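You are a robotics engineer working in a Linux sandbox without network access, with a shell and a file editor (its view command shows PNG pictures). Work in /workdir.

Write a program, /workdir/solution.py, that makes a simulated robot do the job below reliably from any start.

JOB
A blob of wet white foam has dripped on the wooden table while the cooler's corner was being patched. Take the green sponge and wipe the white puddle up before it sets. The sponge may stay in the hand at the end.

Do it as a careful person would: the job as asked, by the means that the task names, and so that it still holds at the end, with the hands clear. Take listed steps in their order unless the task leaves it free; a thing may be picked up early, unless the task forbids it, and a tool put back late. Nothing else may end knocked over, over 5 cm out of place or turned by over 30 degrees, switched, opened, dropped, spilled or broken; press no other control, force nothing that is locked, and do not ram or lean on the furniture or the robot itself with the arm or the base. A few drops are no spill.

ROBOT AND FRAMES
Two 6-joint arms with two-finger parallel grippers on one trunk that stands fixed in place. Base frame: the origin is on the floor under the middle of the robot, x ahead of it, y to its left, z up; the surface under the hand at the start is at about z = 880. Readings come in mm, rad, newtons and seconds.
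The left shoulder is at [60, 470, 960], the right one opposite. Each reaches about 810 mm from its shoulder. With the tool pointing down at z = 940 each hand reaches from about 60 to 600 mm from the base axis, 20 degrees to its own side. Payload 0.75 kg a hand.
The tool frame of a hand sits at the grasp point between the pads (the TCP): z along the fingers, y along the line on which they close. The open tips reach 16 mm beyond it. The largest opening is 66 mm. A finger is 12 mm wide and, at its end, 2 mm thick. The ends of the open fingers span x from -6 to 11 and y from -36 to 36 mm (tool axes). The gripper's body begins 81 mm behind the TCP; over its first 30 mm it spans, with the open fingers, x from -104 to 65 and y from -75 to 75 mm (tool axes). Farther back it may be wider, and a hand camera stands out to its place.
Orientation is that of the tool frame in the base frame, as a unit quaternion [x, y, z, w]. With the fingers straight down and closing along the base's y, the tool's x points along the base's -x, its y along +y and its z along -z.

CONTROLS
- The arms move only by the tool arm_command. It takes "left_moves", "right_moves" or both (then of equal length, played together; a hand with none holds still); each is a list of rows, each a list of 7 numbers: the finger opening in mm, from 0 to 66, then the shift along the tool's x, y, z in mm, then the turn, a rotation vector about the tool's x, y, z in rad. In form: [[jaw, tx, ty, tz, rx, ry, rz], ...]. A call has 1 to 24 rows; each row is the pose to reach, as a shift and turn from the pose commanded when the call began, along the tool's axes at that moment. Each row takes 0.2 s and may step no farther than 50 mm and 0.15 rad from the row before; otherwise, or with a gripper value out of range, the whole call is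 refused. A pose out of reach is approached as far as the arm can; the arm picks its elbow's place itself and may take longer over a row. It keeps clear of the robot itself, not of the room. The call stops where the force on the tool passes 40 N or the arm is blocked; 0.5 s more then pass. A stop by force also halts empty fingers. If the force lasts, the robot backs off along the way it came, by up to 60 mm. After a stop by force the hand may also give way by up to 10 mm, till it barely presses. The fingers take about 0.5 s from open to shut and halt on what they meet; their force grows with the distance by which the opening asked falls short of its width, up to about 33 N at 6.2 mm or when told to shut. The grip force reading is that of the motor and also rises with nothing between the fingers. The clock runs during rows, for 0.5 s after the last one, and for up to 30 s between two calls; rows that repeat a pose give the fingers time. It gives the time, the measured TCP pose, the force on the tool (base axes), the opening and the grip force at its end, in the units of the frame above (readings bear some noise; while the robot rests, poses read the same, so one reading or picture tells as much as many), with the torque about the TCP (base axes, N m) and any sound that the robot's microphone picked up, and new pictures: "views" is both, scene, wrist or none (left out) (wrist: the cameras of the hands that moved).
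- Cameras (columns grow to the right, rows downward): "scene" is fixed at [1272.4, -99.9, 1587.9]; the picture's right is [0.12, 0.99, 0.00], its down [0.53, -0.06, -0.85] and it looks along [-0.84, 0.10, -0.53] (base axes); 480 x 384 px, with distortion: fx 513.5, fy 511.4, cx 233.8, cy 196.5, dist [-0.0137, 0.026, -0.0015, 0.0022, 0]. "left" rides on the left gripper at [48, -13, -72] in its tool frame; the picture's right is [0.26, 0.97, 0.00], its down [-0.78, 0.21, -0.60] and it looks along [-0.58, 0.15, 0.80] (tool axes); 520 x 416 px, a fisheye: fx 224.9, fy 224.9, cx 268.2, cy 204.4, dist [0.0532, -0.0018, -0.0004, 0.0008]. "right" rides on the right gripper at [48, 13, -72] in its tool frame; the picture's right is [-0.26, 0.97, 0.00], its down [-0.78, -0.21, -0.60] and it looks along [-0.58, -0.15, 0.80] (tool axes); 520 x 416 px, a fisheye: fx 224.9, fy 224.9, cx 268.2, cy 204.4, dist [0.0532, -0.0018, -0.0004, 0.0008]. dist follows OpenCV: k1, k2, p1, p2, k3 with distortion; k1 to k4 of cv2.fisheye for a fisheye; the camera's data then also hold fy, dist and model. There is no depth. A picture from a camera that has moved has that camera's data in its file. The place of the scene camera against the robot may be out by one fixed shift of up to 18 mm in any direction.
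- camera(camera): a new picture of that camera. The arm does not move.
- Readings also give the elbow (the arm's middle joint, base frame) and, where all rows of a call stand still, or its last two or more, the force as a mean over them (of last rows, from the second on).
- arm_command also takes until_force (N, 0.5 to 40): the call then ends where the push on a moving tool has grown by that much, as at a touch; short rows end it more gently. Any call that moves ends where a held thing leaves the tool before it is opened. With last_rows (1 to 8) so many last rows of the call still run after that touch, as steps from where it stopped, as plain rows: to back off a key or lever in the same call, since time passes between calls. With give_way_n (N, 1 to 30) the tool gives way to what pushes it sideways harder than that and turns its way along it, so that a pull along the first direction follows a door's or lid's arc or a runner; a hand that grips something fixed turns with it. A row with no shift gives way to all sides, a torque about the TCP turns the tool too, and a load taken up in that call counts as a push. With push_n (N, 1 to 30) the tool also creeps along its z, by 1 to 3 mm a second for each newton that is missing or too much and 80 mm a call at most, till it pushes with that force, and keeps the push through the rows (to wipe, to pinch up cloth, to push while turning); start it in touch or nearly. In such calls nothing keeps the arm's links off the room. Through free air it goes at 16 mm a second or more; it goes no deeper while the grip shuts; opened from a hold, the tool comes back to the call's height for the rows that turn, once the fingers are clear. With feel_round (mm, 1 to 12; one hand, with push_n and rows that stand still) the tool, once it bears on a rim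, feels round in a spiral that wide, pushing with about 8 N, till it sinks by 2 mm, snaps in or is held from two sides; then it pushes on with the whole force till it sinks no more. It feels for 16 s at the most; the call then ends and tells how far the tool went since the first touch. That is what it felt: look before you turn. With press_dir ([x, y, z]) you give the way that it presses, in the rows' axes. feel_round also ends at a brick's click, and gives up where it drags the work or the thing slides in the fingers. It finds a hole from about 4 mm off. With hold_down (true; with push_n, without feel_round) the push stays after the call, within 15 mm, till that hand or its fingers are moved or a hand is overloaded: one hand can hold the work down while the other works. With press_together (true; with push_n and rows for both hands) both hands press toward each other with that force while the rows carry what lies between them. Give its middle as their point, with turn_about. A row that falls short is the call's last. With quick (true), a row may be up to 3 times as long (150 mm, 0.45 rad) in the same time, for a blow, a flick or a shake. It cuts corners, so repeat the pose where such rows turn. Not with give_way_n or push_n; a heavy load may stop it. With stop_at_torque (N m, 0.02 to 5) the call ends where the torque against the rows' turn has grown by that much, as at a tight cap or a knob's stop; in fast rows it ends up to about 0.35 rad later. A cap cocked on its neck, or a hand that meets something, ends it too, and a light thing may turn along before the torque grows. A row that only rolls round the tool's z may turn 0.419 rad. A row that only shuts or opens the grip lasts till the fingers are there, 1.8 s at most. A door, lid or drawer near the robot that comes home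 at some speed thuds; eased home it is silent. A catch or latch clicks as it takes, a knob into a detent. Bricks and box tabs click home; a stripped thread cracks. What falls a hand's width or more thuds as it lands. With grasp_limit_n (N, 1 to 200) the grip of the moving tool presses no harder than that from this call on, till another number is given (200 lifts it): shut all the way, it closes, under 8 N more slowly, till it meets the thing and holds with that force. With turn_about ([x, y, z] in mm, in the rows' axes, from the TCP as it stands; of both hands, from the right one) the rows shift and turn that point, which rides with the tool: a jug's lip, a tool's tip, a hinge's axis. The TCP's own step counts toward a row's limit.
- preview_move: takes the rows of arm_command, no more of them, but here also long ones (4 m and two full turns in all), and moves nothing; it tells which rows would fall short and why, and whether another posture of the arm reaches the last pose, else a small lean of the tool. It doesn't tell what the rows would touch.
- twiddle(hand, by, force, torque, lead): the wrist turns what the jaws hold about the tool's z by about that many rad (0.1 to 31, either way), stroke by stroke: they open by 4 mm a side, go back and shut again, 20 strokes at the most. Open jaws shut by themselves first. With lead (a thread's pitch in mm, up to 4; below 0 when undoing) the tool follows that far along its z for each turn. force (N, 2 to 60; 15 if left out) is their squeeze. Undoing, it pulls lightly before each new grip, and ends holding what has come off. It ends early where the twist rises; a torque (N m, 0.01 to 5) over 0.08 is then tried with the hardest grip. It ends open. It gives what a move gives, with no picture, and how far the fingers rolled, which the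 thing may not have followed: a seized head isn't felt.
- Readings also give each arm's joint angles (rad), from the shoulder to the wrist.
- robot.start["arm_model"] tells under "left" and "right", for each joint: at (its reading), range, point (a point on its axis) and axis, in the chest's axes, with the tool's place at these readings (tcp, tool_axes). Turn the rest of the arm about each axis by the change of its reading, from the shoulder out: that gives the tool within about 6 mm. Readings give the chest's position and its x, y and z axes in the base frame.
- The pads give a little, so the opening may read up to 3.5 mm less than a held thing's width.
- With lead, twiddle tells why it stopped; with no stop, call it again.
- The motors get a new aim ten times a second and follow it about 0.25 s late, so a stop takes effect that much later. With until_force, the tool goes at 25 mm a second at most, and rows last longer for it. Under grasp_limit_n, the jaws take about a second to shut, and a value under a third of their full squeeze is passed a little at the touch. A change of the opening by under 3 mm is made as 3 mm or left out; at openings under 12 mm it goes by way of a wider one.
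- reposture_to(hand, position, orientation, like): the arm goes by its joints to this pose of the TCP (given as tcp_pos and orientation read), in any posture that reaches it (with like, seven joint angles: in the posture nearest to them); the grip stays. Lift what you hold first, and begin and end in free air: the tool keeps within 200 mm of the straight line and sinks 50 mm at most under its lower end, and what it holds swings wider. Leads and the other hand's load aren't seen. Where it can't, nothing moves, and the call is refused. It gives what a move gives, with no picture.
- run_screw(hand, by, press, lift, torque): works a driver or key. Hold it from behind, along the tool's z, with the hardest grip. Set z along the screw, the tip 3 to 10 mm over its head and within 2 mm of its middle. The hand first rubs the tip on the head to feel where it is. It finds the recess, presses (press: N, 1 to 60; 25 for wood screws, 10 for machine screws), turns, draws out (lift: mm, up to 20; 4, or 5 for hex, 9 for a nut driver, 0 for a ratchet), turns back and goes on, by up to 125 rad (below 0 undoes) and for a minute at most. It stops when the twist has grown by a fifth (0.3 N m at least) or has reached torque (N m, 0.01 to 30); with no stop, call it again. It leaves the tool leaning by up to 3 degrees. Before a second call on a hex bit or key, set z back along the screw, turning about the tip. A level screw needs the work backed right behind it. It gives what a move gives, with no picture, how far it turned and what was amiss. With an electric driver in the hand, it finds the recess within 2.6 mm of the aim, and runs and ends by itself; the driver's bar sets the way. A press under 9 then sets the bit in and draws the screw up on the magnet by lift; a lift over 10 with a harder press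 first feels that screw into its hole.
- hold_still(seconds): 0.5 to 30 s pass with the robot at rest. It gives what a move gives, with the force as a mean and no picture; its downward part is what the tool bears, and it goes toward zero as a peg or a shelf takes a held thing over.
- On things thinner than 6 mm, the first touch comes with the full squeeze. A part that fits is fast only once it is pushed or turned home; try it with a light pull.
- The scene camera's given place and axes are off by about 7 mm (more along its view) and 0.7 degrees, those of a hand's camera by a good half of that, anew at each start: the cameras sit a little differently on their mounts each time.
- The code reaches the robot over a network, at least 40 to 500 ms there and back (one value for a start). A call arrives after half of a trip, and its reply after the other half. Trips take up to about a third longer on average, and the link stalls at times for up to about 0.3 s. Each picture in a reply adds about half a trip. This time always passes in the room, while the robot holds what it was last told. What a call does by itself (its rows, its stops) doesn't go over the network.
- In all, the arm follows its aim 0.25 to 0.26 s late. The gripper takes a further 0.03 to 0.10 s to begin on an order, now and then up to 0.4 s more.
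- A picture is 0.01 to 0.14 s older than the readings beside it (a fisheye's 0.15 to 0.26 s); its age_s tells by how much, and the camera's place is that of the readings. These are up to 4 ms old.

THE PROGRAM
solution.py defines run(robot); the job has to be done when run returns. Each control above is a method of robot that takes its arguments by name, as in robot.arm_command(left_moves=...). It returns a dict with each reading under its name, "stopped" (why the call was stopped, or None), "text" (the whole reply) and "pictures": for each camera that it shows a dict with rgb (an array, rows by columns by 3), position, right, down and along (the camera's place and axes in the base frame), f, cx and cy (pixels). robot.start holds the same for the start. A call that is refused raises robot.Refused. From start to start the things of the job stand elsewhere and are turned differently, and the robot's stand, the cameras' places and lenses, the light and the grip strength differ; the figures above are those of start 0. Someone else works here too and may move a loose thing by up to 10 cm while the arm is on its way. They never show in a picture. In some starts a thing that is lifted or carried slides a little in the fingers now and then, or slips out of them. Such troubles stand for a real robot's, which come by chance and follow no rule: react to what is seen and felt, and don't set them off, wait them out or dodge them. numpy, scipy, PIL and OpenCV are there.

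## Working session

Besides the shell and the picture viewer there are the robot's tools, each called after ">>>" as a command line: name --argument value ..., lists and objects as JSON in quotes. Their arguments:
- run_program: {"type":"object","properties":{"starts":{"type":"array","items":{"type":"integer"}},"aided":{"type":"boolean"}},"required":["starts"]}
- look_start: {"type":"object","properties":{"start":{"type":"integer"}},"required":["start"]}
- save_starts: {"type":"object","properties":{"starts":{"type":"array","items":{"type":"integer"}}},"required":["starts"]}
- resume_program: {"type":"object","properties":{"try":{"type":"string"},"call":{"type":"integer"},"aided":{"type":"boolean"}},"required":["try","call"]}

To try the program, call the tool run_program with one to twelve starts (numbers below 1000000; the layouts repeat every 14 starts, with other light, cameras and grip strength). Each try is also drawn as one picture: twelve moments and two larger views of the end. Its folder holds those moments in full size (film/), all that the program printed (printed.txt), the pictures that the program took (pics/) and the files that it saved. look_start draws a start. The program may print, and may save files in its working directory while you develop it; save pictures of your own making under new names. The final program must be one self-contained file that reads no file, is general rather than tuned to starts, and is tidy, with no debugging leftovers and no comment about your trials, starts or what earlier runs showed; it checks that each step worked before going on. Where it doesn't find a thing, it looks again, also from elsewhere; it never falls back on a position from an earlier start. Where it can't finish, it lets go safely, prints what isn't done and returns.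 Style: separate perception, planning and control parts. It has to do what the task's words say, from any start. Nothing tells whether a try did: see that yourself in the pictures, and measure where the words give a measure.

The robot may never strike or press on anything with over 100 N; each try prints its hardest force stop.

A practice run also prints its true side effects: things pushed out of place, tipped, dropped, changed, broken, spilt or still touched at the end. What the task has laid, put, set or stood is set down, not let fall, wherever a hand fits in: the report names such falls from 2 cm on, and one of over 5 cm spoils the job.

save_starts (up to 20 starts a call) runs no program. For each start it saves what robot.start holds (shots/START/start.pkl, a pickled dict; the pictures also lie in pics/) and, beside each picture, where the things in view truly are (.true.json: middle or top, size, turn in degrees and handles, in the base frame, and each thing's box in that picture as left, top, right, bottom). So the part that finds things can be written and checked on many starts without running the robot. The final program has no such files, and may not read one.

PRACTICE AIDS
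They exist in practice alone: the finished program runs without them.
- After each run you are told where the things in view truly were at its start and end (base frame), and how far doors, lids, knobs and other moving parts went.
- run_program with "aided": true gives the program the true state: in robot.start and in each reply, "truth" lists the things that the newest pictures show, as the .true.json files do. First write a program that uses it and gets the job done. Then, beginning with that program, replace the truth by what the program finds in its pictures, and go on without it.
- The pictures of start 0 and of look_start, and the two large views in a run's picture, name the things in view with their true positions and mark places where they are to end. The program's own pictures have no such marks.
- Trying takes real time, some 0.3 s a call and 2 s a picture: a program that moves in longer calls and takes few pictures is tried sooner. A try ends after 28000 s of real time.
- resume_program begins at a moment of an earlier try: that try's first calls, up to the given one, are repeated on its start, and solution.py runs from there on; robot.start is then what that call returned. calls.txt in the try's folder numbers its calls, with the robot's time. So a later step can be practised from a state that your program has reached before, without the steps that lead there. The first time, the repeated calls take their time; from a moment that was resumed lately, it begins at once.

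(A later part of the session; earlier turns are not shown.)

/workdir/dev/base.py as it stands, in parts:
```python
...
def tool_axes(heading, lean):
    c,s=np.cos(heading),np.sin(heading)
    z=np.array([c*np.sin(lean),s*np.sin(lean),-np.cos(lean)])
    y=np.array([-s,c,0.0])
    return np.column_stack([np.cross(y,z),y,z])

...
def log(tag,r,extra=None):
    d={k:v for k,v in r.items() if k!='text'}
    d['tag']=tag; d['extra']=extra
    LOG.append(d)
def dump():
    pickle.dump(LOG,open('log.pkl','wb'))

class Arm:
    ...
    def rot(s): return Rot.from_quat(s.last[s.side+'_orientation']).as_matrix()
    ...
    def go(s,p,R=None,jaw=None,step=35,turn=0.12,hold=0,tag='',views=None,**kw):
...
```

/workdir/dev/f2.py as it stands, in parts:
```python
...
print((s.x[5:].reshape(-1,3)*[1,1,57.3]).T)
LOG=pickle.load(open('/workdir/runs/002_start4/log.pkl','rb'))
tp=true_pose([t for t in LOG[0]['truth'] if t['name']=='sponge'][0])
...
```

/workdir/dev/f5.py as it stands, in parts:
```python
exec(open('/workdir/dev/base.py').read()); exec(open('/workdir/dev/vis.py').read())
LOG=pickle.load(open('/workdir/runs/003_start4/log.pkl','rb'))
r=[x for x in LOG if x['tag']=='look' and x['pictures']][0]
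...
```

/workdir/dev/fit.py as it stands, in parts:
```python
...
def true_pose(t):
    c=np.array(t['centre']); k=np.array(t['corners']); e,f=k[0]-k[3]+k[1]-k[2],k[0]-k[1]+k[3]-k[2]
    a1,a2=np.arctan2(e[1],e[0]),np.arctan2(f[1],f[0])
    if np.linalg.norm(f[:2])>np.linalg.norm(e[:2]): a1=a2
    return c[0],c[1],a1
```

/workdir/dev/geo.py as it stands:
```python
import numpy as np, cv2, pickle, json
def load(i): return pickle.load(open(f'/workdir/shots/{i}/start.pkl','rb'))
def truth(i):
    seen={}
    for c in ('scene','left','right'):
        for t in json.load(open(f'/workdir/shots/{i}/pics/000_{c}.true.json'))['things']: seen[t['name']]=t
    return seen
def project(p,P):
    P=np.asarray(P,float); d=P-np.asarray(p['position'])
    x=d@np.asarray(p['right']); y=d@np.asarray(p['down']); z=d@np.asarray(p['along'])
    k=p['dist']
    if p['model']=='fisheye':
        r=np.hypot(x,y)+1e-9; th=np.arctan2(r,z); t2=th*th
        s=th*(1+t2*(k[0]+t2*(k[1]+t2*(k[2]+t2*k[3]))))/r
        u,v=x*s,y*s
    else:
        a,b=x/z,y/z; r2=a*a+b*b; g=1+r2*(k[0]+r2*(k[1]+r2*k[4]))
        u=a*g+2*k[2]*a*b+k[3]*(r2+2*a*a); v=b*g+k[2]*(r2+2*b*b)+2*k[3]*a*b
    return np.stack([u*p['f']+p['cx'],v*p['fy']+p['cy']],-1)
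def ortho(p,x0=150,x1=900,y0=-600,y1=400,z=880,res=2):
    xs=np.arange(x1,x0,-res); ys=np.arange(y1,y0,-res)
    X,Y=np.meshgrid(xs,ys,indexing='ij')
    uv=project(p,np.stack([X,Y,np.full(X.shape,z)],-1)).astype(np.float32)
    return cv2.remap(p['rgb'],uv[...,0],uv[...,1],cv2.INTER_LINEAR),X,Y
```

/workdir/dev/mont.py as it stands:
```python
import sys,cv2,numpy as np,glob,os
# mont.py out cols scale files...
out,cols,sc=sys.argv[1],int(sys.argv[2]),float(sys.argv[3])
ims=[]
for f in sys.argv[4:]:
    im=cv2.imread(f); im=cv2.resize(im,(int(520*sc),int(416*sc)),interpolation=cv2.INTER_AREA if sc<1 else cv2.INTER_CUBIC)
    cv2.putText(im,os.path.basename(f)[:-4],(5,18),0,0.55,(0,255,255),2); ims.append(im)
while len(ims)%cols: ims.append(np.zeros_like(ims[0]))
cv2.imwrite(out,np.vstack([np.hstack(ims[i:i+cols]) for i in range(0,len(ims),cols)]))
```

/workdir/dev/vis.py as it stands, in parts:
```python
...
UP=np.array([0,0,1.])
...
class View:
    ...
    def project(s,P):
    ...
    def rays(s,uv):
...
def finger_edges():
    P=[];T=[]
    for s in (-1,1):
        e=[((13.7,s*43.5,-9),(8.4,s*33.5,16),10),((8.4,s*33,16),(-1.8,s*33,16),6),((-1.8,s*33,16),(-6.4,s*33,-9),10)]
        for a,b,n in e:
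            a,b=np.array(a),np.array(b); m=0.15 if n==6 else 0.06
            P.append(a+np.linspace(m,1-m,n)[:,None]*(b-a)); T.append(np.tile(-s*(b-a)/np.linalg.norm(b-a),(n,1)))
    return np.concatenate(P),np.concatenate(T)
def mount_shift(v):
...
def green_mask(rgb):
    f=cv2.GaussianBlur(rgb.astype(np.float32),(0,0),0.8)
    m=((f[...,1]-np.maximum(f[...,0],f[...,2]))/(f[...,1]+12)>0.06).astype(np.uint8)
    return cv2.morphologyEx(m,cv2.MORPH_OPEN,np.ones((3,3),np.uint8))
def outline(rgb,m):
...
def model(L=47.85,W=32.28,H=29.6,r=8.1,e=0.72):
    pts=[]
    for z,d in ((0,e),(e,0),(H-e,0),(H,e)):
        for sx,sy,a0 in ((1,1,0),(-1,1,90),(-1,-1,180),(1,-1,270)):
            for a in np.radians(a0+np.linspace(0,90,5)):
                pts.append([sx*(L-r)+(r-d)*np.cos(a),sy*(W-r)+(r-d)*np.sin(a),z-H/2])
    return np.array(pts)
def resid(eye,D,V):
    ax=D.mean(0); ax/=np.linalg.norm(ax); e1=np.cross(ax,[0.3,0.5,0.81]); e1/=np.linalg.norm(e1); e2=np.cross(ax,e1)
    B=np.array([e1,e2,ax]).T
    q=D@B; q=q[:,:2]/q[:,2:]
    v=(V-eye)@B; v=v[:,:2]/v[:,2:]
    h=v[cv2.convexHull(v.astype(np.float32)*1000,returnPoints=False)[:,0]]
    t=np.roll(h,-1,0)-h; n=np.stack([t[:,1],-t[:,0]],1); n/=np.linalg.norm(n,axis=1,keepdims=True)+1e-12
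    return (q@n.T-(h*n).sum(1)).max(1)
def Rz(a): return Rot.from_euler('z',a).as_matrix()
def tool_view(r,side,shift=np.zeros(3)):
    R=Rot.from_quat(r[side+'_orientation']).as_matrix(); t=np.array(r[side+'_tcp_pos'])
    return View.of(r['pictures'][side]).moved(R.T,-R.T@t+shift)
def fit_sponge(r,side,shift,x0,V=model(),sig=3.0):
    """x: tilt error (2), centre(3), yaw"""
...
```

```bash
cd /workdir; cat > dev/f6.py <<'EOF'
exec(open('/workdir/dev/base.py').read()); exec(open('/workdir/dev/vis.py').read())
import sys; sys.path.insert(0,'/workdir/dev')
from fit import true_pose
np.set_printoptions(precision=1,suppress=True,linewidth=170)
def fk(m,q,dq=np.zeros(7)):
    R=np.eye(3); t=np.zeros(3)
    for i in range(7):
        a=np.array(m['axis'][i]); 
        if not a.any(): continue
        Q=Rot.from_rotvec(a/np.linalg.norm(a)*(q[i]+dq[i]-m['at'][i])).as_matrix(); p=np.array(m['point'][i])
        t=t+R@(p-Q@p); R=R@Q
    return R@np.array(m['tcp'])+t+[0,0,960],R@np.array(m['tool_axes']).T
for st in (4,7,9,22):
  LOG=pickle.load(open(f'/workdir/runs/006_start{st}/log.pkl','rb'))
  if st==4: print([k for k in LOG[6] if k not in LOG[3]],[LOG[6][k] for k in LOG[6] if k not in LOG[3]])
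  tp=true_pose([t for t in LOG[0]['truth'] if t['name']=='sponge'][0]); V=model()@Rz(tp[2]).T+[tp[0],tp[1],895]
  for side in ('left','right'):
    obs=[r for r in LOG if r['tag']=='look_'+side and r['pictures']]
    shs=np.array([mount_shift(tool_view(r,side))[0] for r in obs]); sh=np.median(shs,0)
    print(st,side,'mount',sh,shs.std(0))
    Es=[];es=[];Rs=[];qs=[]
    for r in obs:
        v=tool_view(r,side,sh); R=Rot.from_quat(r[side+'_orientation']).as_matrix(); t=np.array(r[side+'_tcp_pos'])
        m=green_mask(v.rgb); n,l,s,_=cv2.connectedComponentsWithStats(m); m=(l==1+np.argmax(s[1:,4])).astype(np.uint8)
        c,ok=outline(v.rgb,m); D=v.rays(c[ok][::2])
        def f(x):
            A=Rot.from_rotvec(x[:3]).as_matrix()@R
            return 225*resid(t+x[3:]+A@v.eye,D@A.T,V)
        q=least_squares(f,np.zeros(6),x_scale=[.01]*3+[1]*3,loss='soft_l1',f_scale=0.5)
        if st in (4,7): print('    E',np.degrees(q.x[:3]),'tool',np.degrees(q.x[:3])@R,'e',q.x[3:],round(np.std(q.fun),2),round(ok.mean(),2))
        if np.std(q.fun)<0.4 and ok.mean()>0.8: Es.append(q.x[:3]); es.append(q.x[3:]); Rs.append(R); qs.append(r[side+'_joint angles'])
    Es=np.degrees(Es); Et=np.array([e@R for e,R in zip(Es,Rs)])
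    m=LOG[0]['arm_model'][side]
    def g(d):
        out=[]
        for E,q in zip(Es,qs):
            out.append(np.degrees(Rot.from_matrix(fk(m,q,d)[1]@fk(m,q)[1].T).as_rotvec())-E)
        return np.r_[np.ravel(out),d*3]
    s=least_squares(g,np.zeros(7))
    print('   n',len(Es),'base mean',Es.mean(0),'sd',Es.std(0),'tool mean',Et.mean(0),'sd',Et.std(0),'joint',np.degrees(s.x),'sd',s.fun[:-7].reshape(-1,3).std(0),'e',np.mean(es,0),np.std(es,0))
EOF
python3 dev/f6.py
```

```text
['left hand out of reach, approached as far as the arm can'] ['row 3 (row 3: the arm is stretched; short by 6.0 mm and 0.035 rad)']
4 left mount [ 5.7 -1.4  3. ] [0.3 0.2 0.3]
    E [ 1.1 -2.1 -2.3] tool [-0.8 -0.3  3.2] e [-2.8 -0.6 -0.4] 0.18 1.0
    E [ 1.6 -2.  -2.3] tool [-0.5  0.1  3.4] e [-1.8 -1.7  0.5] 0.19 1.0
    E [-0.5 -1.6 -3. ] tool [-0.5 -1.4  3.1] e [-2.2  0.4 -2.4] 0.14 1.0
    E [ 1.8  0.9 -3. ] tool [0.3 1.  3.4] e [-3.4 -3.5 -0.2] 0.23 1.0
    E [ 1.3  0.  -2.5] tool [-0.5  0.1  2.8] e [ 0.3 -3.2  0.6] 0.23 1.0
    E [ 0.5 -3.5 -1.3] tool [-1.9  1.1  3. ] e [-1.  -0.3 -2.6] 0.17 1.0
    E [-0.6 -3.4 -0.9] tool [-1.8  1.6  2.6] e [-1.8  0.3 -2.5] 0.26 0.77
    E [ 0.5 -1.7 -2.2] tool [-0.  -0.8  2.7] e [-2.4  0.6 -1.2] 2.38 0.81
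    E [ 1.4 -1.7 -2.3] tool [-0.3 -0.2  3.1] e [-2.4 -1.4  1.2] 0.17 1.0
   n 7 base mean [ 1.  -1.4 -2.4] sd [0.7 1.3 0.5] tool mean [-0.6  0.1  3.2] sd [0.6 0.8 0.2] joint [-1.4  0.6  0.   0.6  0.1 -1.7 -4.3] sd [0.4 0.6 0.3] e [-1.9 -1.5 -0.5] [1.1 1.3 1.4]
4 right mount [0.5 2.8 4. ] [0.3 0.5 0.2]
    E [-2.1 -3.7  2.5] tool [ 2.4 -0.5 -4.3] e [-4.2  7.2  0.6] 0.29 0.98
    E [-1.9 -3.9  3.7] tool [ 0.8 -0.8 -5.6] e [-9.3 12.4  1.7] 0.31 0.99
    E [-1.8 -4.3  1.4] tool [ 4.2 -1.  -2.2] e [-1.3  6.8 -1.2] 0.18 1.0
    E [-3.6 -4.6  1.6] tool [ 2.1  4.6 -3.3] e [ -3.7   4.3 -10.6] 0.51 0.84
    E [-0.9 -5.5 -0.4] tool [ 4.9  2.2 -1.3] e [-2.5  6.5 -2.6] 0.99 0.93
    E [-0.6 -3.9  4.1] tool [-1.8 -3.3 -4.4] e [-8.4 15.8  6.6] 0.2 1.0
    E [-0.4 -4.2  3. ] tool [-2.9 -3.6 -2.3] e [-7.1 17.2  8. ] 0.2 1.0
    E [-1.7 -4.3  2.8] tool [ 1.6 -0.8 -5.1] e [-12.7  12.8   2. ] 0.26 0.85
    E [-2.5 -4.4  2.6] tool [ 2.1 -0.2 -5.3] e [-5.7  7.2  1.3] 0.19 1.0
   n 7 base mean [-1.6 -4.1  2.9] sd [0.7 0.2 0.8] tool mean [ 0.9 -1.4 -4.2] sd [2.3 1.3 1.3] joint [ 1.2  0.4  0.   0.4 -4.5 -1.7 -0.4] sd [0.3 0.2 0.3] e [-7.  11.3  2.7] [3.4 4.  3.1]
7 left mount [-0.7  1.   3.8] [0.3 0.2 0.5]
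    E [ 2.9  1.5 -0. ] tool [0.1 3.3 0. ] e [ 2.7  6.1 -1.6] 0.28 0.71
    E [ 3.2  1.7 -0.2] tool [0.2 3.6 0.1] e [ 4.4  6.5 -2.5] 0.27 0.84
    E [ 1.7  2.8 -1.3] tool [1.9 2.8 1. ] e [ 3.8  6.3 -2.5] 0.26 0.71
    E [3.9 1.7 0.5] tool [-3.1  2.6  1.5] e [ 4.2  5.9 -3.7] 0.24 1.0
    E [ 2.8  1.3 -1. ] tool [-2.2  1.9  1.5] e [ 2.1  4.2 -3.5] 0.17 0.94
    E [ 0.2  1.3 -1.2] tool [ 1.7 -0.4  0.3] e [ 2.3  3.6 -0.9] 0.18 0.87
    E [-0.6  0.1 -1.6] tool [ 0.6 -0.5  1.5] e [1.6 4.7 2.4] 0.46 0.75
    E [ 2.   1.9 -0.8] tool [1.2 2.6 0.2] e [ 2.9  4.7 -3.2] 2.36 0.77
    E [ 3.3  1.9 -0. ] tool [ 0.3  3.8 -0. ] e [3.9 3.5 1.8] 0.18 1.0
   n 5 base mean [ 2.7  1.6 -0.4] sd [1.3 0.3 0.7] tool mean [-0.6  2.3  0.7] sd [1.8 1.5 0.7] joint [-1.1  0.8 -0.   0.8  1.3  1.6 -2.1] sd [0.3 0.6 0.2] e [ 3.4  4.7 -1.8] [1.  1.2 2.1]
7 right mount [-1.  -2.   6.5] [0.9 1.3 2.1]
    E [ 1.3  0.7 -0.5] tool [-0.8 -0.8  1. ] e [-1.7 -3.3  0.1] 0.15 0.99
    E [ 1.   0.4 -0.4] tool [-0.4 -0.7  0.9] e [-0.6 -1.5  0.2] 0.29 0.61
    E [ 2.1  0.  -0.2] tool [-0.9 -1.8  0.4] e [-3.5 -2.5 -0.5] 0.18 0.99
    E [ 0.7  0.3 -1.1] tool [ 0.6 -0.7  1. ] e [ 1.3 -2.8  1.1] 0.25 0.39
    E [ 0.7  1.  -0.2] tool [-0.6 -1.   0.3] e [-0.6  0.2  1.7] 0.27 0.84
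    E [1.9 1.1 0.8] tool [-2.1  0.7  0.6] e [-2.1 -1.5 -3.2] 0.21 1.0
    E [1.6 1.6 0.6] tool [-1.4  1.9  0.3] e [-2.  -1.3 -0.9] 0.25 0.99
    E [ 1.1  0.5 -0.1] tool [-0.7 -0.7  0.6] e [-1.1 -1.7 -1.4] 0.2 0.89
    E [ 1.3  0.2 -0.1] tool [-0.6 -1.1  0.5] e [-3.8 -0.8 -1.1] 0.14 0.84
   n 7 base mean [1.4 0.7 0. ] sd [0.4 0.5 0.4] tool mean [-1.  -0.4  0.5] sd [0.5 1.2 0.2] joint [ 0.5  0.1 -0.   0.1  0.9 -1.4  0.7] sd [0.5 0.5 0.1] e [-2.1 -1.6 -0.7] [1.1 1.1 1.4]
9 left mount [ 2.   2.7 -1.3] [1.3 0.9 2.8]
   n 7 base mean [-1.7  2.2  1.7] sd [0.5 0.7 0.5] tool mean [ 1.1  0.6 -2.6] sd [1.1 1.4 0.5] joint [-0.8  0.1  0.   0.1  2.5 -0.7  0.8] sd [0.6 0.6 0.2] e [-2.7  1.5  4.1] [2.  1.2 1.8]
9 right mount [ 5.3  3.4 -2.9] [0.8 0.9 1.7]
   n 7 base mean [-0.4  0.9  0.3] sd [0.7 0.6 0.6] tool mean [-0.2  0.6 -0.3] sd [0.8 0.6 0.8] joint [-0.8  0.1  0.   0.1  1.3  0.4 -1.6] sd [0.3 0.6 0.2] e [-0.5 -3.4 -2.6] [1.  1.6 2.8]
22 left mount [-5.   0.9  5.2] [1.4 1.7 3.1]
   n 8 base mean [-0.8  1.3  0.9] sd [0.6 0.6 0.4] tool mean [ 0.6  0.4 -1.4] sd [0.8 0.9 0.4] joint [-0.2  0.  -0.   0.   1.3 -0.3  0.7] sd [0.7 0.5 0.3] e [-0.5  3.3  1.2] [1.3 1.  1.5]
22 right mount [ 2.8 -1.   1.7] [0.8 0.9 1.8]
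   n 7 base mean [0.9 0.3 2.4] sd [1.5 0.9 0.5] tool mean [-0.9 -0.5 -2.2] sd [1.  1.6 0.6] joint [-0.3  0.1  0.   0.1  1.8 -1.5 -3.2] sd [0.9 0.5 0.3] e [-3.6  2.3  4.4] [1.7 2.5 4.3]
```

```bash
cd /workdir; cat > dev/f7.py <<'EOF'
exec(open('/workdir/dev/base.py').read()); exec(open('/workdir/dev/vis.py').read())
np.set_printoptions(precision=1,suppress=True,linewidth=170)
ims=[]
for st,side in ((22,'left'),(7,'right')):
    LOG=pickle.load(open(f'/workdir/runs/006_start{st}/log.pkl','rb'))
    for i,r in enumerate([LOG[0]]+[r for r in LOG if r['tag']=='look_'+side and r['pictures']]):
        v=tool_view(r,side); x,n,rms=mount_shift(v); print(st,side,i,v.eye,x,n,round(rms,2))
        if i in (1,2,5,7):
            im=cv2.resize(v.rgb[110:250,140:400],None,fx=1.5,fy=1.5)[...,::-1].copy()
            for q in (v.project(finger_edges()[0]-x)-[140,110]+.5)*1.5-.5: cv2.circle(im,tuple(int(round(a)) for a in q),1,(0,255,255),-1)
            ims.append(im)
cv2.imwrite('/workdir/pics/m.png',np.vstack([np.hstack(ims[i:i+4]) for i in (0,4)]))
EOF
python3 dev/f7.py
```

```text
22 left 0 [ 48.3 -13.1 -73.8] [-6.   1.1  5.7] 52 0.43
22 left 1 [ 47.4 -13.3 -73.3] [-5.1  0.9  5.2] 51 0.46
22 left 2 [ 47.3 -13.6 -73.4] [-5.   1.3  5.2] 52 0.41
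22 left 3 [ 47.8 -13.2 -73.9] [-5.5  0.9  5.8] 52 0.4
22 left 4 [ 48.1 -13.3 -73.5] [-5.8  1.2  5.5] 52 0.39
22 left 5 [ 48.2 -13.5 -73.5] [-5.9  1.3  5.4] 52 0.44
22 left 6 [ 47.1 -13.  -73.4] [-4.7  0.5  5.1] 34 0.43
22 left 7 [ 47.2 -12.8 -73.1] [-0.9 -4.3 -4.7] 30 0.77
22 left 8 [ 47.2 -13.2 -73. ] [-5.   0.9  4.9] 48 0.44
22 left 9 [ 47.1 -12.7 -73.3] [-4.8  0.7  5.1] 51 0.64
7 right 0 [ 48.8  12.1 -72.5] [-1.  -1.3  6.2] 52 0.75
7 right 1 [ 48.8  12.8 -72.9] [-1.2 -2.   6.4] 52 0.62
7 right 2 [ 48.8  12.7 -73. ] [-1.  -2.   6.5] 52 0.69
7 right 3 [ 49.   12.5 -72.5] [-1.2 -1.7  6.2] 52 0.59
7 right 4 [ 48.6  13.4 -72.7] [-3.7 -5.9 13. ] 31 0.36
7 right 5 [ 49.   13.2 -72.4] [-0.9 -2.5  5.8] 45 0.53
7 right 6 [ 48.5  12.5 -72.8] [-0.6 -1.8  6.5] 52 0.69
7 right 7 [ 48.6  11.9 -72.6] [-0.8 -1.   6.2] 50 0.7
7 right 8 [ 48.8  13.  -73. ] [-1.2 -2.2  7.4] 43 0.65
7 right 9 [ 48.7  12.7 -72.8] [-0.9 -1.7  6.5] 51 0.62
```

View /workdir/pics/m.png

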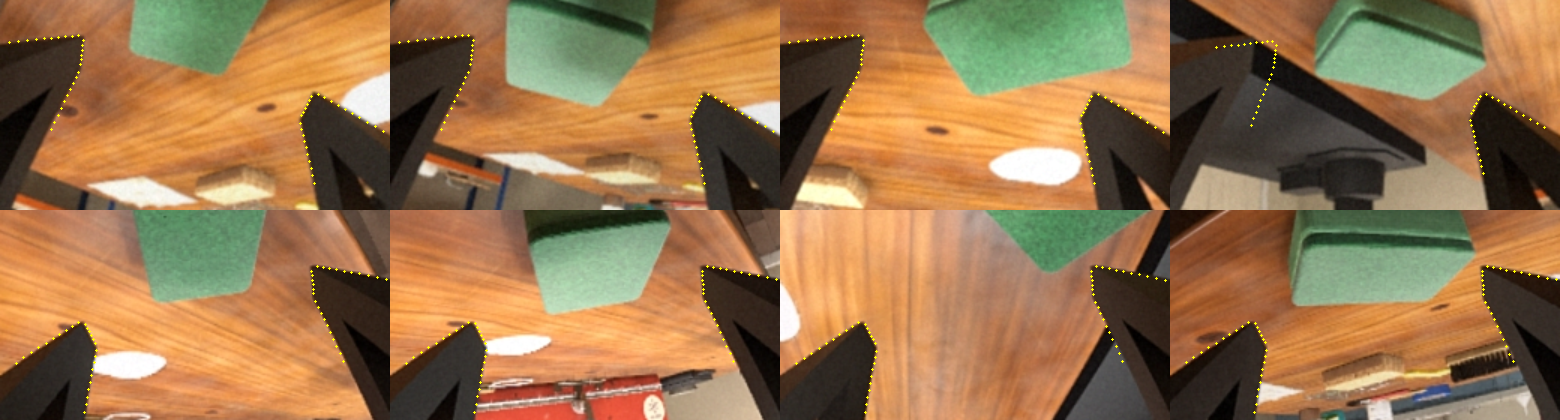

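```bash
cd /workdir; cat > dev/e6.py <<'EOF'
def run(robot):
  try: run2(robot)
  finally: dump()
def run2(robot):
    np.set_printoptions(precision=1,suppress=True)
    log('start',robot.start)
    sp=[t for t in robot.start['truth'] if t['name']=='sponge'][0]
    c=np.array(sp['centre']); k=np.array(sp['corners'])
    e,f=k[0]-k[3],k[0]-k[1]
    if np.linalg.norm(f[:2])>np.linalg.norm(e[:2]): e=f
    h=np.arctan2(e[1],e[0])
    L,Rr=Arm(robot,'right'),Arm(robot,'left')
    az=np.arctan2(c[1]+470,c[0]-60)
    if np.cos(h-az)<0: h+=np.pi
    Rr.go([300,430,1080],tag='park')
    lean=np.radians(40)
    R=tool_axes(h,lean)
    u=np.array([np.cos(h),np.sin(h),0])
    r=L.go(c-55*u+90*UP,R,tag='look',views='wrist',hold=1)
    sh,n,rms=mount_shift(tool_view(r,'right')); print('mount',sh,n,rms)
    x=np.r_[0,0,c,h]
    def T(r):
        s=r['truth'][0]; print('  T',s['name'],s['centre'],[k[2] for k in s['corners']],s['top_z'])
    for lat,jaw in ((2,30),(4,20),(6,35),(9,35)):
      for a,d in ((-25,45),(-8,25),(-6,7),(-6,-6),(-6,-20),(0,None)):
        x,rms,fr=fit_sponge(r,'right',sh,x,sig=3 if d==45 else 0.3)
        E=Rot.from_rotvec([x[0],x[1],0]).as_matrix(); S=Rz(x[5]); tip=L.pos+E@L.rot@[3,0,16]
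        print('  fit',np.degrees(x[:2]),x[2:5],np.degrees(x[5]).round(1),round(rms,2),round(fr,2),'tip',(tip-x[2:5])@S-[0,0,15])
        if d is None: break
        goal=x[2:5]+S@[a,lat,d+15]; G=E.T@tool_axes(x[5],lean)
        r=L.go(L.p+goal-tip,G@L.rot.T@L.R,tag='servo',views='wrist',hold=1,step=10)
      T(r)
      r=L.go(L.p,jaw=jaw,hold=2,tag='close',views='wrist'); T(r)
      r=L.go(L.p,jaw=66,hold=2,tag='open',views='wrist'); T(r)
      r=L.go(L.p+110*UP-50*u,tag='up',hold=1,step=15,views='wrist'); T(r)
    r=L.go(L.p,jaw=30,hold=2,tag='empty')
EOF
cat dev/base.py dev/vis.py dev/e6.py > solution.py
```

```text
(no output)
```

>>> run_program --starts '[2]' --aided true

```text
start 2: the program ran to its end; ended at 65 s after 35 calls; force stops 2, the hardest at 45 N; side effects: sponge tipped; sponge was laid on the spill, not wiped over it; picture: runs/007_start2/film.png
truly, at the start (base frame, mm): sponge middle [441.0, -196.0, 896.0]; sanding block middle [650.0, -200.0, 895.0], turned -80.0 degrees
truly, at the end (base frame, mm): sponge middle [445.0, -212.0, 913.0]; sanding block middle [650.0, -200.0, 895.0], turned -80.0 degrees; cotton rag middle [661.0, -450.0, 881.0], its own corners [[590.0, -350.0, 881.0], [577.0, -537.0, 882.0], [727.0, -542.0, 888.0], [737.0, -360.0, 883.0]], 95% lying open; bench brush middle [758.0, 35.0, 903.0], turned -86.0 degrees; cooler latch middle [704.0, 362.0, 944.0], turned to -0.0 degrees (shut 0.0, open 90.0)
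truly, parts that move: cooler latch turns from 0 (shut) to 90 (open) degrees: -0 at the start, -0 to -0 on the way, -0 at the end
-36.5  -9.5] F=[1.  1.9 1.3] open=34.8 gf=0.0 stop=None
  T sponge [445.0, -212.0, 913.0] [894.0, 893.0, 932.0, 931.0] 945.0
open t=48.6 cmd=[ 410.3 -177.8  685.5] err=[ 27.1  93.2 240.4] rerr=[ 19.3 -36.5  -9.5] F=[0.7 2.5 0.9] open=65.5 gf=0.0 stop=None
  T sponge [445.0, -212.0, 913.0] [894.0, 893.0, 932.0, 931.0] 945.0
up t=51.3 cmd=[ 363.5 -195.6  795.5] err=[-28.6  78.9 170.2] rerr=[ 18.3 -36.6  -8.9] F=[ 6.7 19.4 -6.5] open=66.0 gf=0.0 stop=None
  T sponge [445.0, -212.0, 913.0] [894.0, 893.0, 932.0, 931.0] 945.0
  fit [ 87.  -14.3] [464.3 -84.5 876.2] -7.9 1.59 0.49 tip [-111.4  -44.4   65.4]
servo t=53.8 cmd=[ 456.4 -154.7  775. ] err=[-62.8  51.4 241.1] rerr=[ 27.9 -44.3  -2.4] F=[ -9.3 -21.7  -1.4] open=66.0 gf=0.1 stop=None
  fit [ 86.7 -14.3] [475.9 -12.5 907.8] -7.5 0.29 0.6 tip [-62.8 -95.   79.8]
servo t=54.8 cmd=[524.4 -58.8 720.2] err=[-129.4  -44.3  296.1] rerr=[ 51.5 -46.1   1. ] F=[-11.1 -25.   -2.8] open=66.0 gf=0.0 stop=None
  fit [ 86.6 -14.4] [476.1 -11.9 907. ] -7.2 0.23 0.83 tip [-62.2 -94.9  80.7]
servo t=55.7 cmd=[593.2  37.2 646.5] err=[-198.1 -140.3  369.9] rerr=[ 75.5 -46.8   4.3] F=[-10.7 -24.4  -1.9] open=66.0 gf=0.0 stop=None
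  fit [ 86.5 -14.4] [475.7 -12.2 907.7] -7.5 0.22 0.6 tip [-61.3 -94.8  80.1]
servo t=56.6 cmd=[661.5 133.  560.4] err=[-266.  -236.4  457.2] rerr=[ 99.3 -46.1   8.1] F=[-11.1 -25.2  -1.9] open=66.0 gf=0.1 stop=None
  fit [ 86.4 -14.4] [476.6 -11.8 908.8] -7.4 0.21 0.84 tip [-61.7 -95.6  80.2]
servo t=57.5 cmd=[730.3 229.4 460.2] err=[-335.  -333.   556.3] rerr=[122.7 -43.8  11.9] F=[ 3.6 10.1  3.3] open=66.0 gf=0.1 stop=None
  fit [ 86.4 -14.4] [475.7 -12.3 907.5] -7.4 0.24 0.62 tip [-61.1 -95.3  80.3]
  T sponge [445.0, -212.0, 913.0] [894.0, 893.0, 932.0, 931.0] 945.0
close t=59.0 cmd=[730.3 229.4 460.2] err=[-334.7 -333.3  556.5] rerr=[122.5 -43.5  12. ] F=[-0.5 -0.5  1.4] open=34.8 gf=0.0 stop=None
  T sponge [445.0, -212.0, 913.0] [894.0, 893.0, 932.0, 931.0] 945.0
open t=60.5 cmd=[730.3 229.4 460.2] err=[-334.5 -333.5  554.1] rerr=[122.1 -43.7  12.2] F=[ 4.3 12.7  3.3] open=66.0 gf=0.0 stop=None
  T sponge [445.0, -212.0, 913.0] [894.0, 893.0, 932.0, 931.0] 945.0
up t=63.2 cmd=[683.6 211.6 570.2] err=[-321.9 -368.8  353. ] rerr=[123.6 -45.9  14.3] F=[10.3 22.7  7. ] open=66.0 gf=0.0 stop=None
  T sponge [445.0, -212.0, 913.0] [894.0, 893.0, 932.0, 931.0] 945.0
empty t=64.7 cmd=[683.6 211.6 570.2] err=[-322.  -368.9  353. ] rerr=[123.6 -45.9  14.3] F=[ 8.1 16.4  5.9] open=30.0 gf=0.1 stop=None
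```

```bash
cd /workdir; head -56 runs/007_start2/printed.txt | cut -c1-165 | sed -e 's/ rerr=\[[^]]*\]//' -e 's/ stop=None//'; cd runs/007_start2/pics;  python3 ../../../dev/mont.py /workdir/pics/m.png 6 0.5 $(ls *_right.png | sed -n '5,22p')
```

```text
park t=2.8 cmd=[ 300.  430. 1080.] err=[ 3.8 -1.6 -0.7] F=[11.2 -2.5  4.4] open=66.0 gf=0.1
look t=5.0 cmd=[ 389.6 -215.6  986. ] err=[-0.   0.7 -0.3] F=[4.9 5.9 4. ] open=66.0 gf=0.0
mount [ 1.1  0.  -1.7] 50 0.5280964249745561
  fit [-0.1 -2.5] [ 445.8 -202.4  894.1] 19.0 0.19 0.99 tip [-48.7   6.5  62.7]
servo t=6.7 cmd=[ 413.5 -212.1  968.3] err=[-3.9 -2.   1. ] F=[-9.7 -6.3 -1.1] open=66.0 gf=0.1
  fit [-0.1 -2.6] [ 445.9 -201.8  894.3] 18.8 0.23 0.99 tip [-30.3   0.1  45.9]
servo t=8.4 cmd=[ 434.  -203.1  947.4] err=[-3.1 -2.8  1.1] F=[-10.3  -6.5   0.6] open=66.0 gf=0.0
  fit [-0.2 -2.4] [ 445.5 -201.3  894.5] 18.8 0.3 0.9 tip [-7.3  0.4 24.8]
servo t=9.8 cmd=[ 434.8 -201.1  929.6] err=[ 0.9 -0.3  6.1] F=[1.4 0.2 7.1] open=66.0 gf=0.0
  fit [-0.2 -2.1] [ 445.  -201.7  894.2] 18.8 0.44 0.86 tip [-0.7  3.4 12.3]
servo t=11.1 cmd=[ 430.2 -204.2  911.3] err=[ 2.  -0.2  8.5] F=[2.4 0.7 7.8] open=66.0 gf=0.0
  fit [-4.2 -1.9] [ 445.6 -205.2  896.2] 17.8 1.46 0.49 tip [-4.8  4.  -5.7]
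servo t=12.4 cmd=[ 429.6 -206.5  897. ] err=[ 3.1  0.8 11.4] F=[0.8 0.8 9.6] open=66.0 gf=0.1
  fit [-4.1 -2. ] [ 441.2 -201.6  892.2] 27.8 4.45 0.21 tip [ -1.4  -1.  -12.9]
  T sponge [442.0, -199.0, 899.0] [908.0, 897.0, 892.0, 905.0] 923.0
close t=14.2 cmd=[ 429.6 -206.5  897. ] err=[ 3.8  1.8 13.1] F=[-3.  -1.   1.7] open=24.0 gf=11.1 stop=stopped in row 2 (right hand): the held 
  T sponge [442.0, -198.0, 898.0] [884.0, 895.0, 897.0, 882.0] 922.0
open t=15.7 cmd=[ 429.6 -206.5  897. ] err=[ 3.9  1.3 13.5] F=[-1.8 -1.8  1.6] open=66.0 gf=0.2
  T sponge [443.0, -199.0, 902.0] [906.0, 903.0, 901.0, 905.0] 929.0
up t=18.4 cmd=[ 382.9 -224.3 1007. ] err=[-0.4 -1.8 -1.2] F=[  3.    0.2 -10.3] open=66.0 gf=0.0
  T sponge [438.0, -199.0, 896.0] [883.0, 883.0, 909.0, 883.0] 912.0
  fit [-0.3 -3. ] [ 443.2 -205.6  894.9] 6.7 0.2 0.97 tip [-54.7 -11.   81.9]
servo t=20.3 cmd=[ 410.6 -206.   970.1] err=[-0.3 -1.5 13. ] F=[-9.2 -9.  -2.2] open=66.0 gf=0.0
  fit [-0.3 -2.9] [ 442.4 -205.7  893.9] 6.3 0.25 0.98 tip [-23.8   2.   60.3]
servo t=22.0 cmd=[ 426.1 -202.2  934.8] err=[-0.6 -0.6 13.9] F=[-8.7 -7.1  1.8] open=66.0 gf=0.1
  fit [-0.3 -2.4] [ 441.8 -205.8  894.4] 6.2 0.37 0.87 tip [-8.1  4.7 25. ]
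servo t=23.3 cmd=[ 428.2 -202.8  916.8] err=[ 3.1  2.9 18.9] F=[1.  1.7 7. ] open=66.0 gf=0.1
  fit [-0.4 -2.1] [ 441.4 -206.   894.3] 6.2 0.43 0.81 tip [-1.4  7.2 12.2]
servo t=24.7 cmd=[ 424.  -206.4  898.6] err=[ 5.1  3.3 20.8] F=[1.2 3.  7.7] open=66.0 gf=0.1
  fit [-3.7 -3.7] [ 442.7 -209.   894.6] 6.2 2.43 0.45 tip [-4.5  6.6 -4.1]
servo t=26.0 cmd=[ 422.8 -209.2  882.7] err=[ 7.6  1.9 23.9] F=[ 0.3  0.7 10.2] open=66.0 gf=0.0
  fit [-1.1  3.3] [ 441.1 -210.6  891.1] 6.7 4.18 0.29 tip [ -3.7   5.2 -14.4]
  T sponge [439.0, -205.0, 902.0] [907.0, 904.0, 900.0, 903.0] 929.0
close t=28.6 cmd=[ 422.8 -209.2  882.7] err=[ 7.7  2.1 23.7] F=[-2.  -3.5  9.5] open=21.6 gf=12.6
  T sponge [438.0, -204.0, 902.0] [907.0, 909.0, 897.0, 880.0] 933.0
open t=30.2 cmd=[ 422.8 -209.2  882.7] err=[ 5.4  2.9 18.2] F=[-2.6 -4.3  2.9] open=66.0 gf=0.1
  T sponge [445.0, -212.0, 913.0] [894.0, 893.0, 932.0, 931.0] 945.0
up t=32.9 cmd=[ 376.1 -227.   992.7] err=[ 0.9 -1.4 -0.4] F=[  3.7   0.3 -10. ] open=66.0 gf=0.0
  T sponge [445.0, -212.0, 913.0] [894.0, 893.0, 932.0, 931.0] 945.0
  fit [62.5  6.4] [ 439.6 -140.8  958.4] 3.9 3.66 0.78 tip [-62.1 -69.5  12.8]
servo t=35.8 cmd=[ 408.  -149.1 1025. ] err=[-1.4 -1.3 12.7] F=[ -5.8 -17.3  -1.4] open=66.0 gf=0.0
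  fit [62.6  4.3] [457.6 -57.9 889.6] -8.5 3.14 0.52 tip [-28.5 -97.2 119.2]
servo t=39.4 cmd=[443.5 -50.1 930.8] err=[ 0.4 -9.1 23.2] F=[ -9.4 -22.7   1.7] open=66.0 gf=0.1
  fit [57.7  6. ] [439.5 -96.8 892.1] -19.3 9.18 0.27 tip [-0.3 37.5 32.7]
servo t=41.3 cmd=[427.7 -78.  905.1] err=[-2.3 -2.  26. ] F=[ 8.1 23.3  4.9] open=65.3 gf=0.0
  fit [57.7  6.1] [ 434.  -137.5  800.6] 5.1 1.66 0.48 tip [  4.1  54.9 101.4]
servo t=43.2 cmd=[ 422.  -127.6  797.7] err=[  5.8  38.9 133.8] F=[ -8.7 -19.7   3.6] open=66.0 gf=0.0 stop=stopped in row 6 (right hand): t
  fit [57.9  6.1] [ 431.2 -145.4  810.5] 4.7 1.67 0.48 tip [ 9.8 55.1 92.2]
servo t=45.5 cmd=[ 410.3 -177.8  685.5] err=[ 27.3  93.3 240.5] F=[ 0.3 -0.8  1.4] open=65.5 gf=0.1 stop=stopped in row 8 (right hand): the 
  fit [57.9  6.2] [ 433.6 -145.1  802.5] 3.7 2.4 0.42 tip [17.4 59.6 95.3]
  T sponge [445.0, -212.0, 913.0] [894.0, 893.0, 932.0, 931.0] 945.0
close t=47.1 cmd=[ 410.3 -177.8  685.5] err=[ 27.2  93.2 240.3] F=[1.  1.9 1.3] open=34.8 gf=0.0
  T sponge [445.0, -212.0, 913.0] [894.0, 893.0, 932.0, 931.0] 945.0
open t=48.6 cmd=[ 410.3 -177.8  685.5] err=[ 27.1  93.2 240.4] F=[0.7 2.5 0.9] open=65.5 gf=0.0
  T sponge [445.0, -212.0, 913.0] [894.0, 893.0, 932.0, 931.0] 945.0
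up t=51.3 cmd=[ 363.5 -195.6  795.5] err=[-28.6  78.9 170.2] F=[ 6.7 19.4 -6.5] open=66.0 gf=0.0
```

View /workdir/pics/m.png

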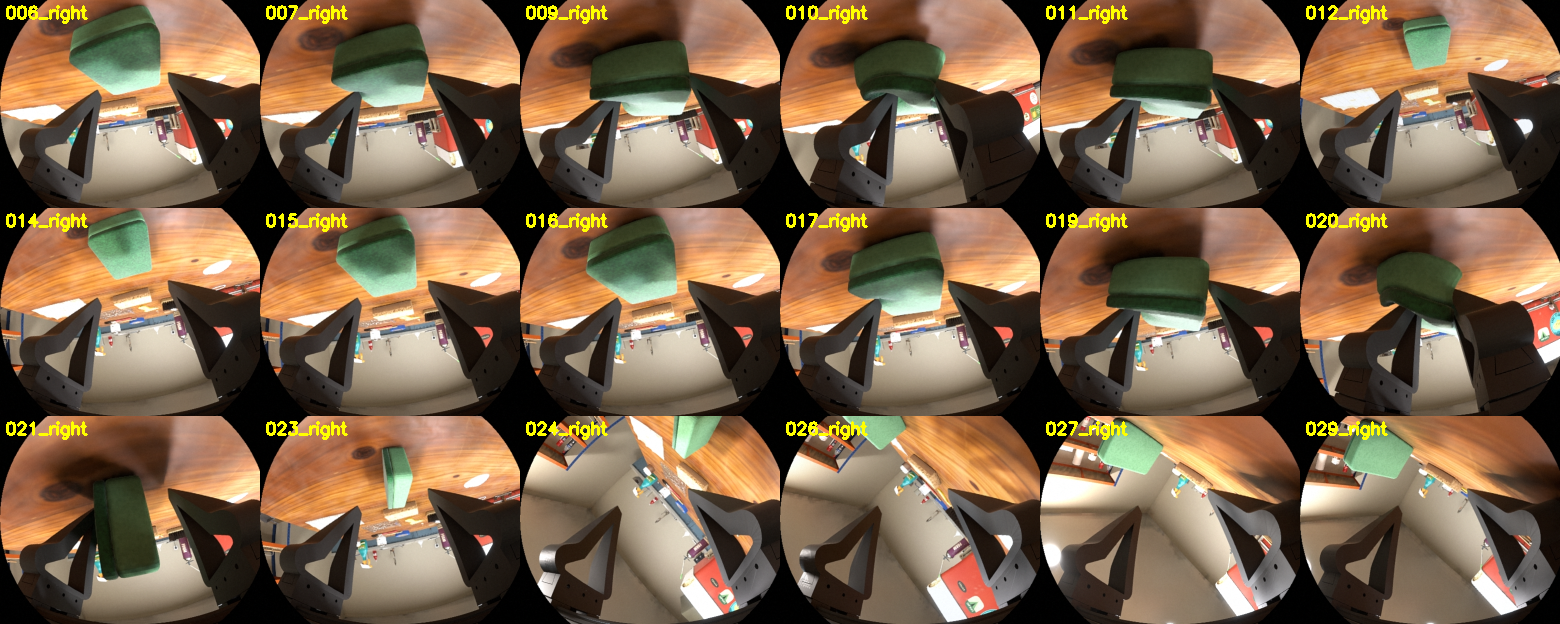

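```bash
cd /workdir; cat > dev/f8.py <<'EOF'
exec(open('/workdir/dev/base.py').read()); exec(open('/workdir/dev/vis.py').read())
np.set_printoptions(precision=2,suppress=True,linewidth=170)
def model2(L,W,H,r,e,inset,h1):
    pts=[]
    for z,d in ((0,e),(e,0),(h1,0),(H,inset)):
        for sx,sy,a0 in ((1,1,0),(-1,1,90),(-1,-1,180),(1,-1,270)):
            for a in np.radians(a0+np.linspace(0,90,5)):
                pts.append([sx*(L-r)+(r-d)*np.cos(a),sy*(W-r)+(r-d)*np.sin(a),z-H/2])
    return np.array(pts)
groups=[]
for run,side,tags,n,c0 in (('003_start4','left',('look','servo'),7,(402,6,897,-78)),('007_start2','right',('look','servo'),4,(445,-202,894,19)),('002_start4','left',('look',),6,(402,6,897,-78))):
    LOG=pickle.load(open(f'/workdir/runs/{run}/log.pkl','rb'))
    rs=[r for r in LOG if r['tag'] in tags and r['pictures']][:n]
    v=tool_view(rs[0],side); eye=v.eye+mount_shift(v)[0]; obs=[]
    for r in rs:
        v=replace(tool_view(r,side),eye=eye); m=green_mask(v.rgb); n_,l,s,_=cv2.connectedComponentsWithStats(m); m=(l==1+np.argmax(s[1:,4])).astype(np.uint8)
        c,ok=outline(v.rgb,m); obs.append((Rot.from_quat(r[side+'_orientation']).as_matrix(),np.array(r[side+'_tcp_pos']),eye,v.rays(c[ok][::4])))
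    groups.append((obs,np.array([0,-.045,0,*c0[:3],np.radians(c0[3])])))
N=sum(len(g[0]) for g in groups)
def f(x,show=False):
    V=model2(*x[:7]); out=[]; k=7+7*len(groups)
    for gi,(obs,_) in enumerate(groups):
        g=x[7+7*gi:14+7*gi]; P=V@Rz(g[6]).T+g[3:6]
        for R,t,eye,D in obs:
            d=x[k:k+6]; k+=6; A=Rot.from_rotvec(g[:3]+d[:3]).as_matrix()@R
            e=225*resid(t+d[3:]+A@eye,D@A.T,P); out+=[e,d/([.004]*3+[.6]*3)*0.4]
            if show: print(gi,round(np.sqrt(np.mean(e**2)),2),np.degrees(d[:3]),d[3:])
    return np.concatenate(out)
x0=np.r_[47.8,32.3,30,8,1,1.5,26,np.ravel([g[1] for g in groups]),np.zeros(6*N)]
s=least_squares(f,x0,x_scale=np.r_[np.ones(7),np.tile([.01]*3+[1]*3+[.01],len(groups)),np.tile([.01]*3+[1]*3,N)],loss='soft_l1',f_scale=0.5,max_nfev=25)
print(s.x[:7]); f(s.x,True); print(s.x[7:28].reshape(3,7)*[57.3,57.3,57.3,1,1,1,57.3])
EOF
python3 dev/f8.py
```

```text
[47.75 32.24 36.16  7.96  7.86  0.26 24.2 ]
0 0.2 [-0.13  0.04  0.13] [-0.13  0.82 -0.1 ]
0 0.22 [-0.05 -0.01 -0.  ] [-0.14  0.08  0.52]
0 0.19 [-0.04  0.   -0.04] [ 0.01  0.18 -0.3 ]
0 0.2 [ 0.06  0.04 -0.01] [-0.42 -0.12 -0.16]
0 0.24 [ 0.08 -0.07 -0.02] [ 0.08 -0.2  -0.03]
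0 0.26 [0.02 0.02 0.  ] [ 0.28 -0.2  -0.27]
0 0.28 [ 0.04 -0.02 -0.04] [ 0.3  -0.35  0.65]
1 0.15 [ 0.09 -0.07 -0.13] [-0.09  0.1   0.12]
1 0.18 [ 0.05 -0.23  0.01] [-0.05 -0.22 -0.27]
1 0.25 [-0.03  0.05  0.04] [-0.01 -0.23  0.03]
1 0.31 [-0.12  0.29  0.06] [0.18 0.38 0.21]
2 0.2 [-0.06  0.1   0.11] [-0.05  0.46 -0.11]
2 0.18 [-0.08 -0.12  0.03] [-0.19 -0.31  0.05]
2 0.16 [-0.04 -0.03 -0.12] [ 0.57 -0.42  0.31]
2 0.22 [ 0.12 -0.    0.01] [ 0.02 -0.11 -0.18]
2 0.19 [0.03 0.08 0.03] [-0.08  0.4   0.01]
2 0.2 [ 0.05 -0.03 -0.07] [-0.15 -0.02  0.04]
[[   0.56   -2.85   -2.36  402.12    6.51  893.37  -80.73]
 [  -0.14   -2.29    1.05  444.8  -201.37  890.94   19.93]
 [   0.52   -2.88   -2.82  401.95    5.9   893.24  -81.26]]
```

```bash
cd /workdir; cat > dev/f9.py <<'EOF'
import cv2,numpy as np
fs=['shots/8/pics/000_scene.png','shots/10/pics/000_scene.png','shots/14/pics/000_scene.png','shots/0/pics/000_left.png','runs/002_start4/pics/004_left.png','runs/004_start4/pics/035_left.png','runs/005_start4/pics/046_left.png','runs/007_start2/pics/012_right.png']
ims=[]
for f in fs:
    im=cv2.GaussianBlur(cv2.imread(f),(0,0),0.8); h,s,v=cv2.split(cv2.cvtColor(im,cv2.COLOR_BGR2HSV))
    o=np.zeros_like(im); o[...]=(v//3)[...,None]
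    wood=(h>=4)&(h<=22)&(s>85)&(v>70)
    o[wood]=(0,90,150); o[wood&(s>130)]=(0,60,110)
    o[(s<85)&(v>140)]=(255,120,0); o[(s<55)&(v>140)]=(255,255,0); o[(s<30)&(v>140)]=(255,255,255)
    ims.append(cv2.resize(o,(390,312),interpolation=cv2.INTER_AREA))
cv2.imwrite('pics/m.png',np.vstack([np.hstack(ims[:4]),np.hstack(ims[4:])]))
EOF
python3 dev/f9.py
```

```text
(no output)
```

View /workdir/pics/m.png

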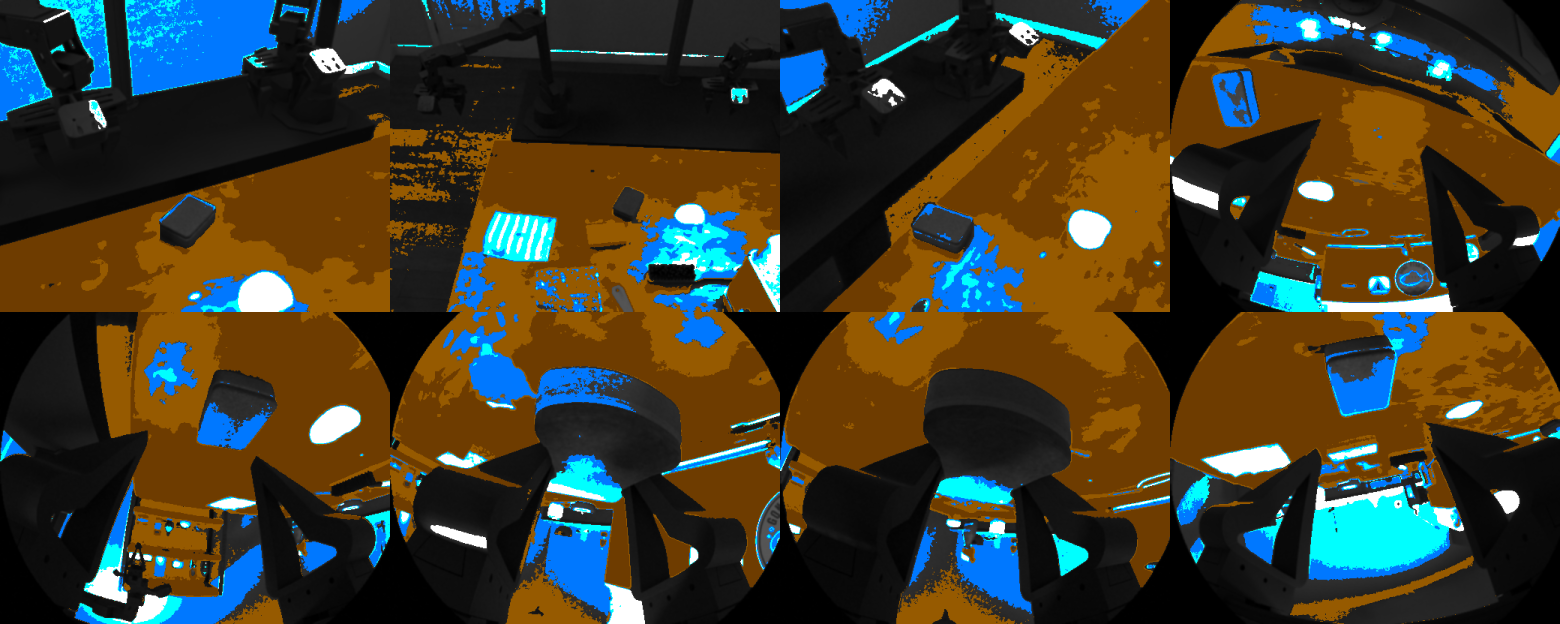

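>>> save_starts --starts '[20,21,22,23,24,25,26,27,28,29,30,31,32,33,34,35,36,37,38,39]'

```text
shots/20: start.pkl, pics/000_scene.true.json, pics/000_right.true.json, pics/000_left.true.json
shots/21: start.pkl, pics/000_scene.true.json, pics/000_right.true.json, pics/000_left.true.json
shots/22: start.pkl, pics/000_scene.true.json, pics/000_right.true.json, pics/000_left.true.json
shots/23: start.pkl, pics/000_scene.true.json, pics/000_right.true.json, pics/000_left.true.json
shots/24: start.pkl, pics/000_scene.true.json, pics/000_right.true.json, pics/000_left.true.json
shots/25: start.pkl, pics/000_scene.true.json, pics/000_right.true.json, pics/000_left.true.json
shots/26: start.pkl, pics/000_scene.true.json, pics/000_right.true.json, pics/000_left.true.json
shots/27: start.pkl, pics/000_scene.true.json, pics/000_right.true.json, pics/000_left.true.json
shots/28: start.pkl, pics/000_scene.true.json, pics/000_right.true.json, pics/000_left.true.json
shots/29: start.pkl, pics/000_scene.true.json, pics/000_right.true.json, pics/000_left.true.json
shots/30: start.pkl, pics/000_scene.true.json, pics/000_right.true.json, pics/000_left.true.json
shots/31: start.pkl, pics/000_scene.true.json, pics/000_right.true.json, pics/000_left.true.json
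shots/32: start.pkl, pics/000_scene.true.json, pics/000_right.true.json, pics/000_left.true.json
shots/33: start.pkl, pics/000_scene.true.json, pics/000_right.true.json, pics/000_left.true.json
shots/34: start.pkl, pics/000_scene.true.json, pics/000_right.true.json, pics/000_left.true.json
shots/35: start.pkl, pics/000_scene.true.json, pics/000_right.true.json, pics/000_left.true.json
shots/36: start.pkl, pics/000_scene.true.json, pics/000_right.true.json, pics/000_left.true.json
shots/37: start.pkl, pics/000_scene.true.json, pics/000_right.true.json, pics/000_left.true.json
shots/38: start.pkl, pics/000_scene.true.json, pics/000_right.true.json, pics/000_left.true.json
shots/39: start.pkl, pics/000_scene.true.json, pics/000_right.true.json, pics/000_left.true.json
```

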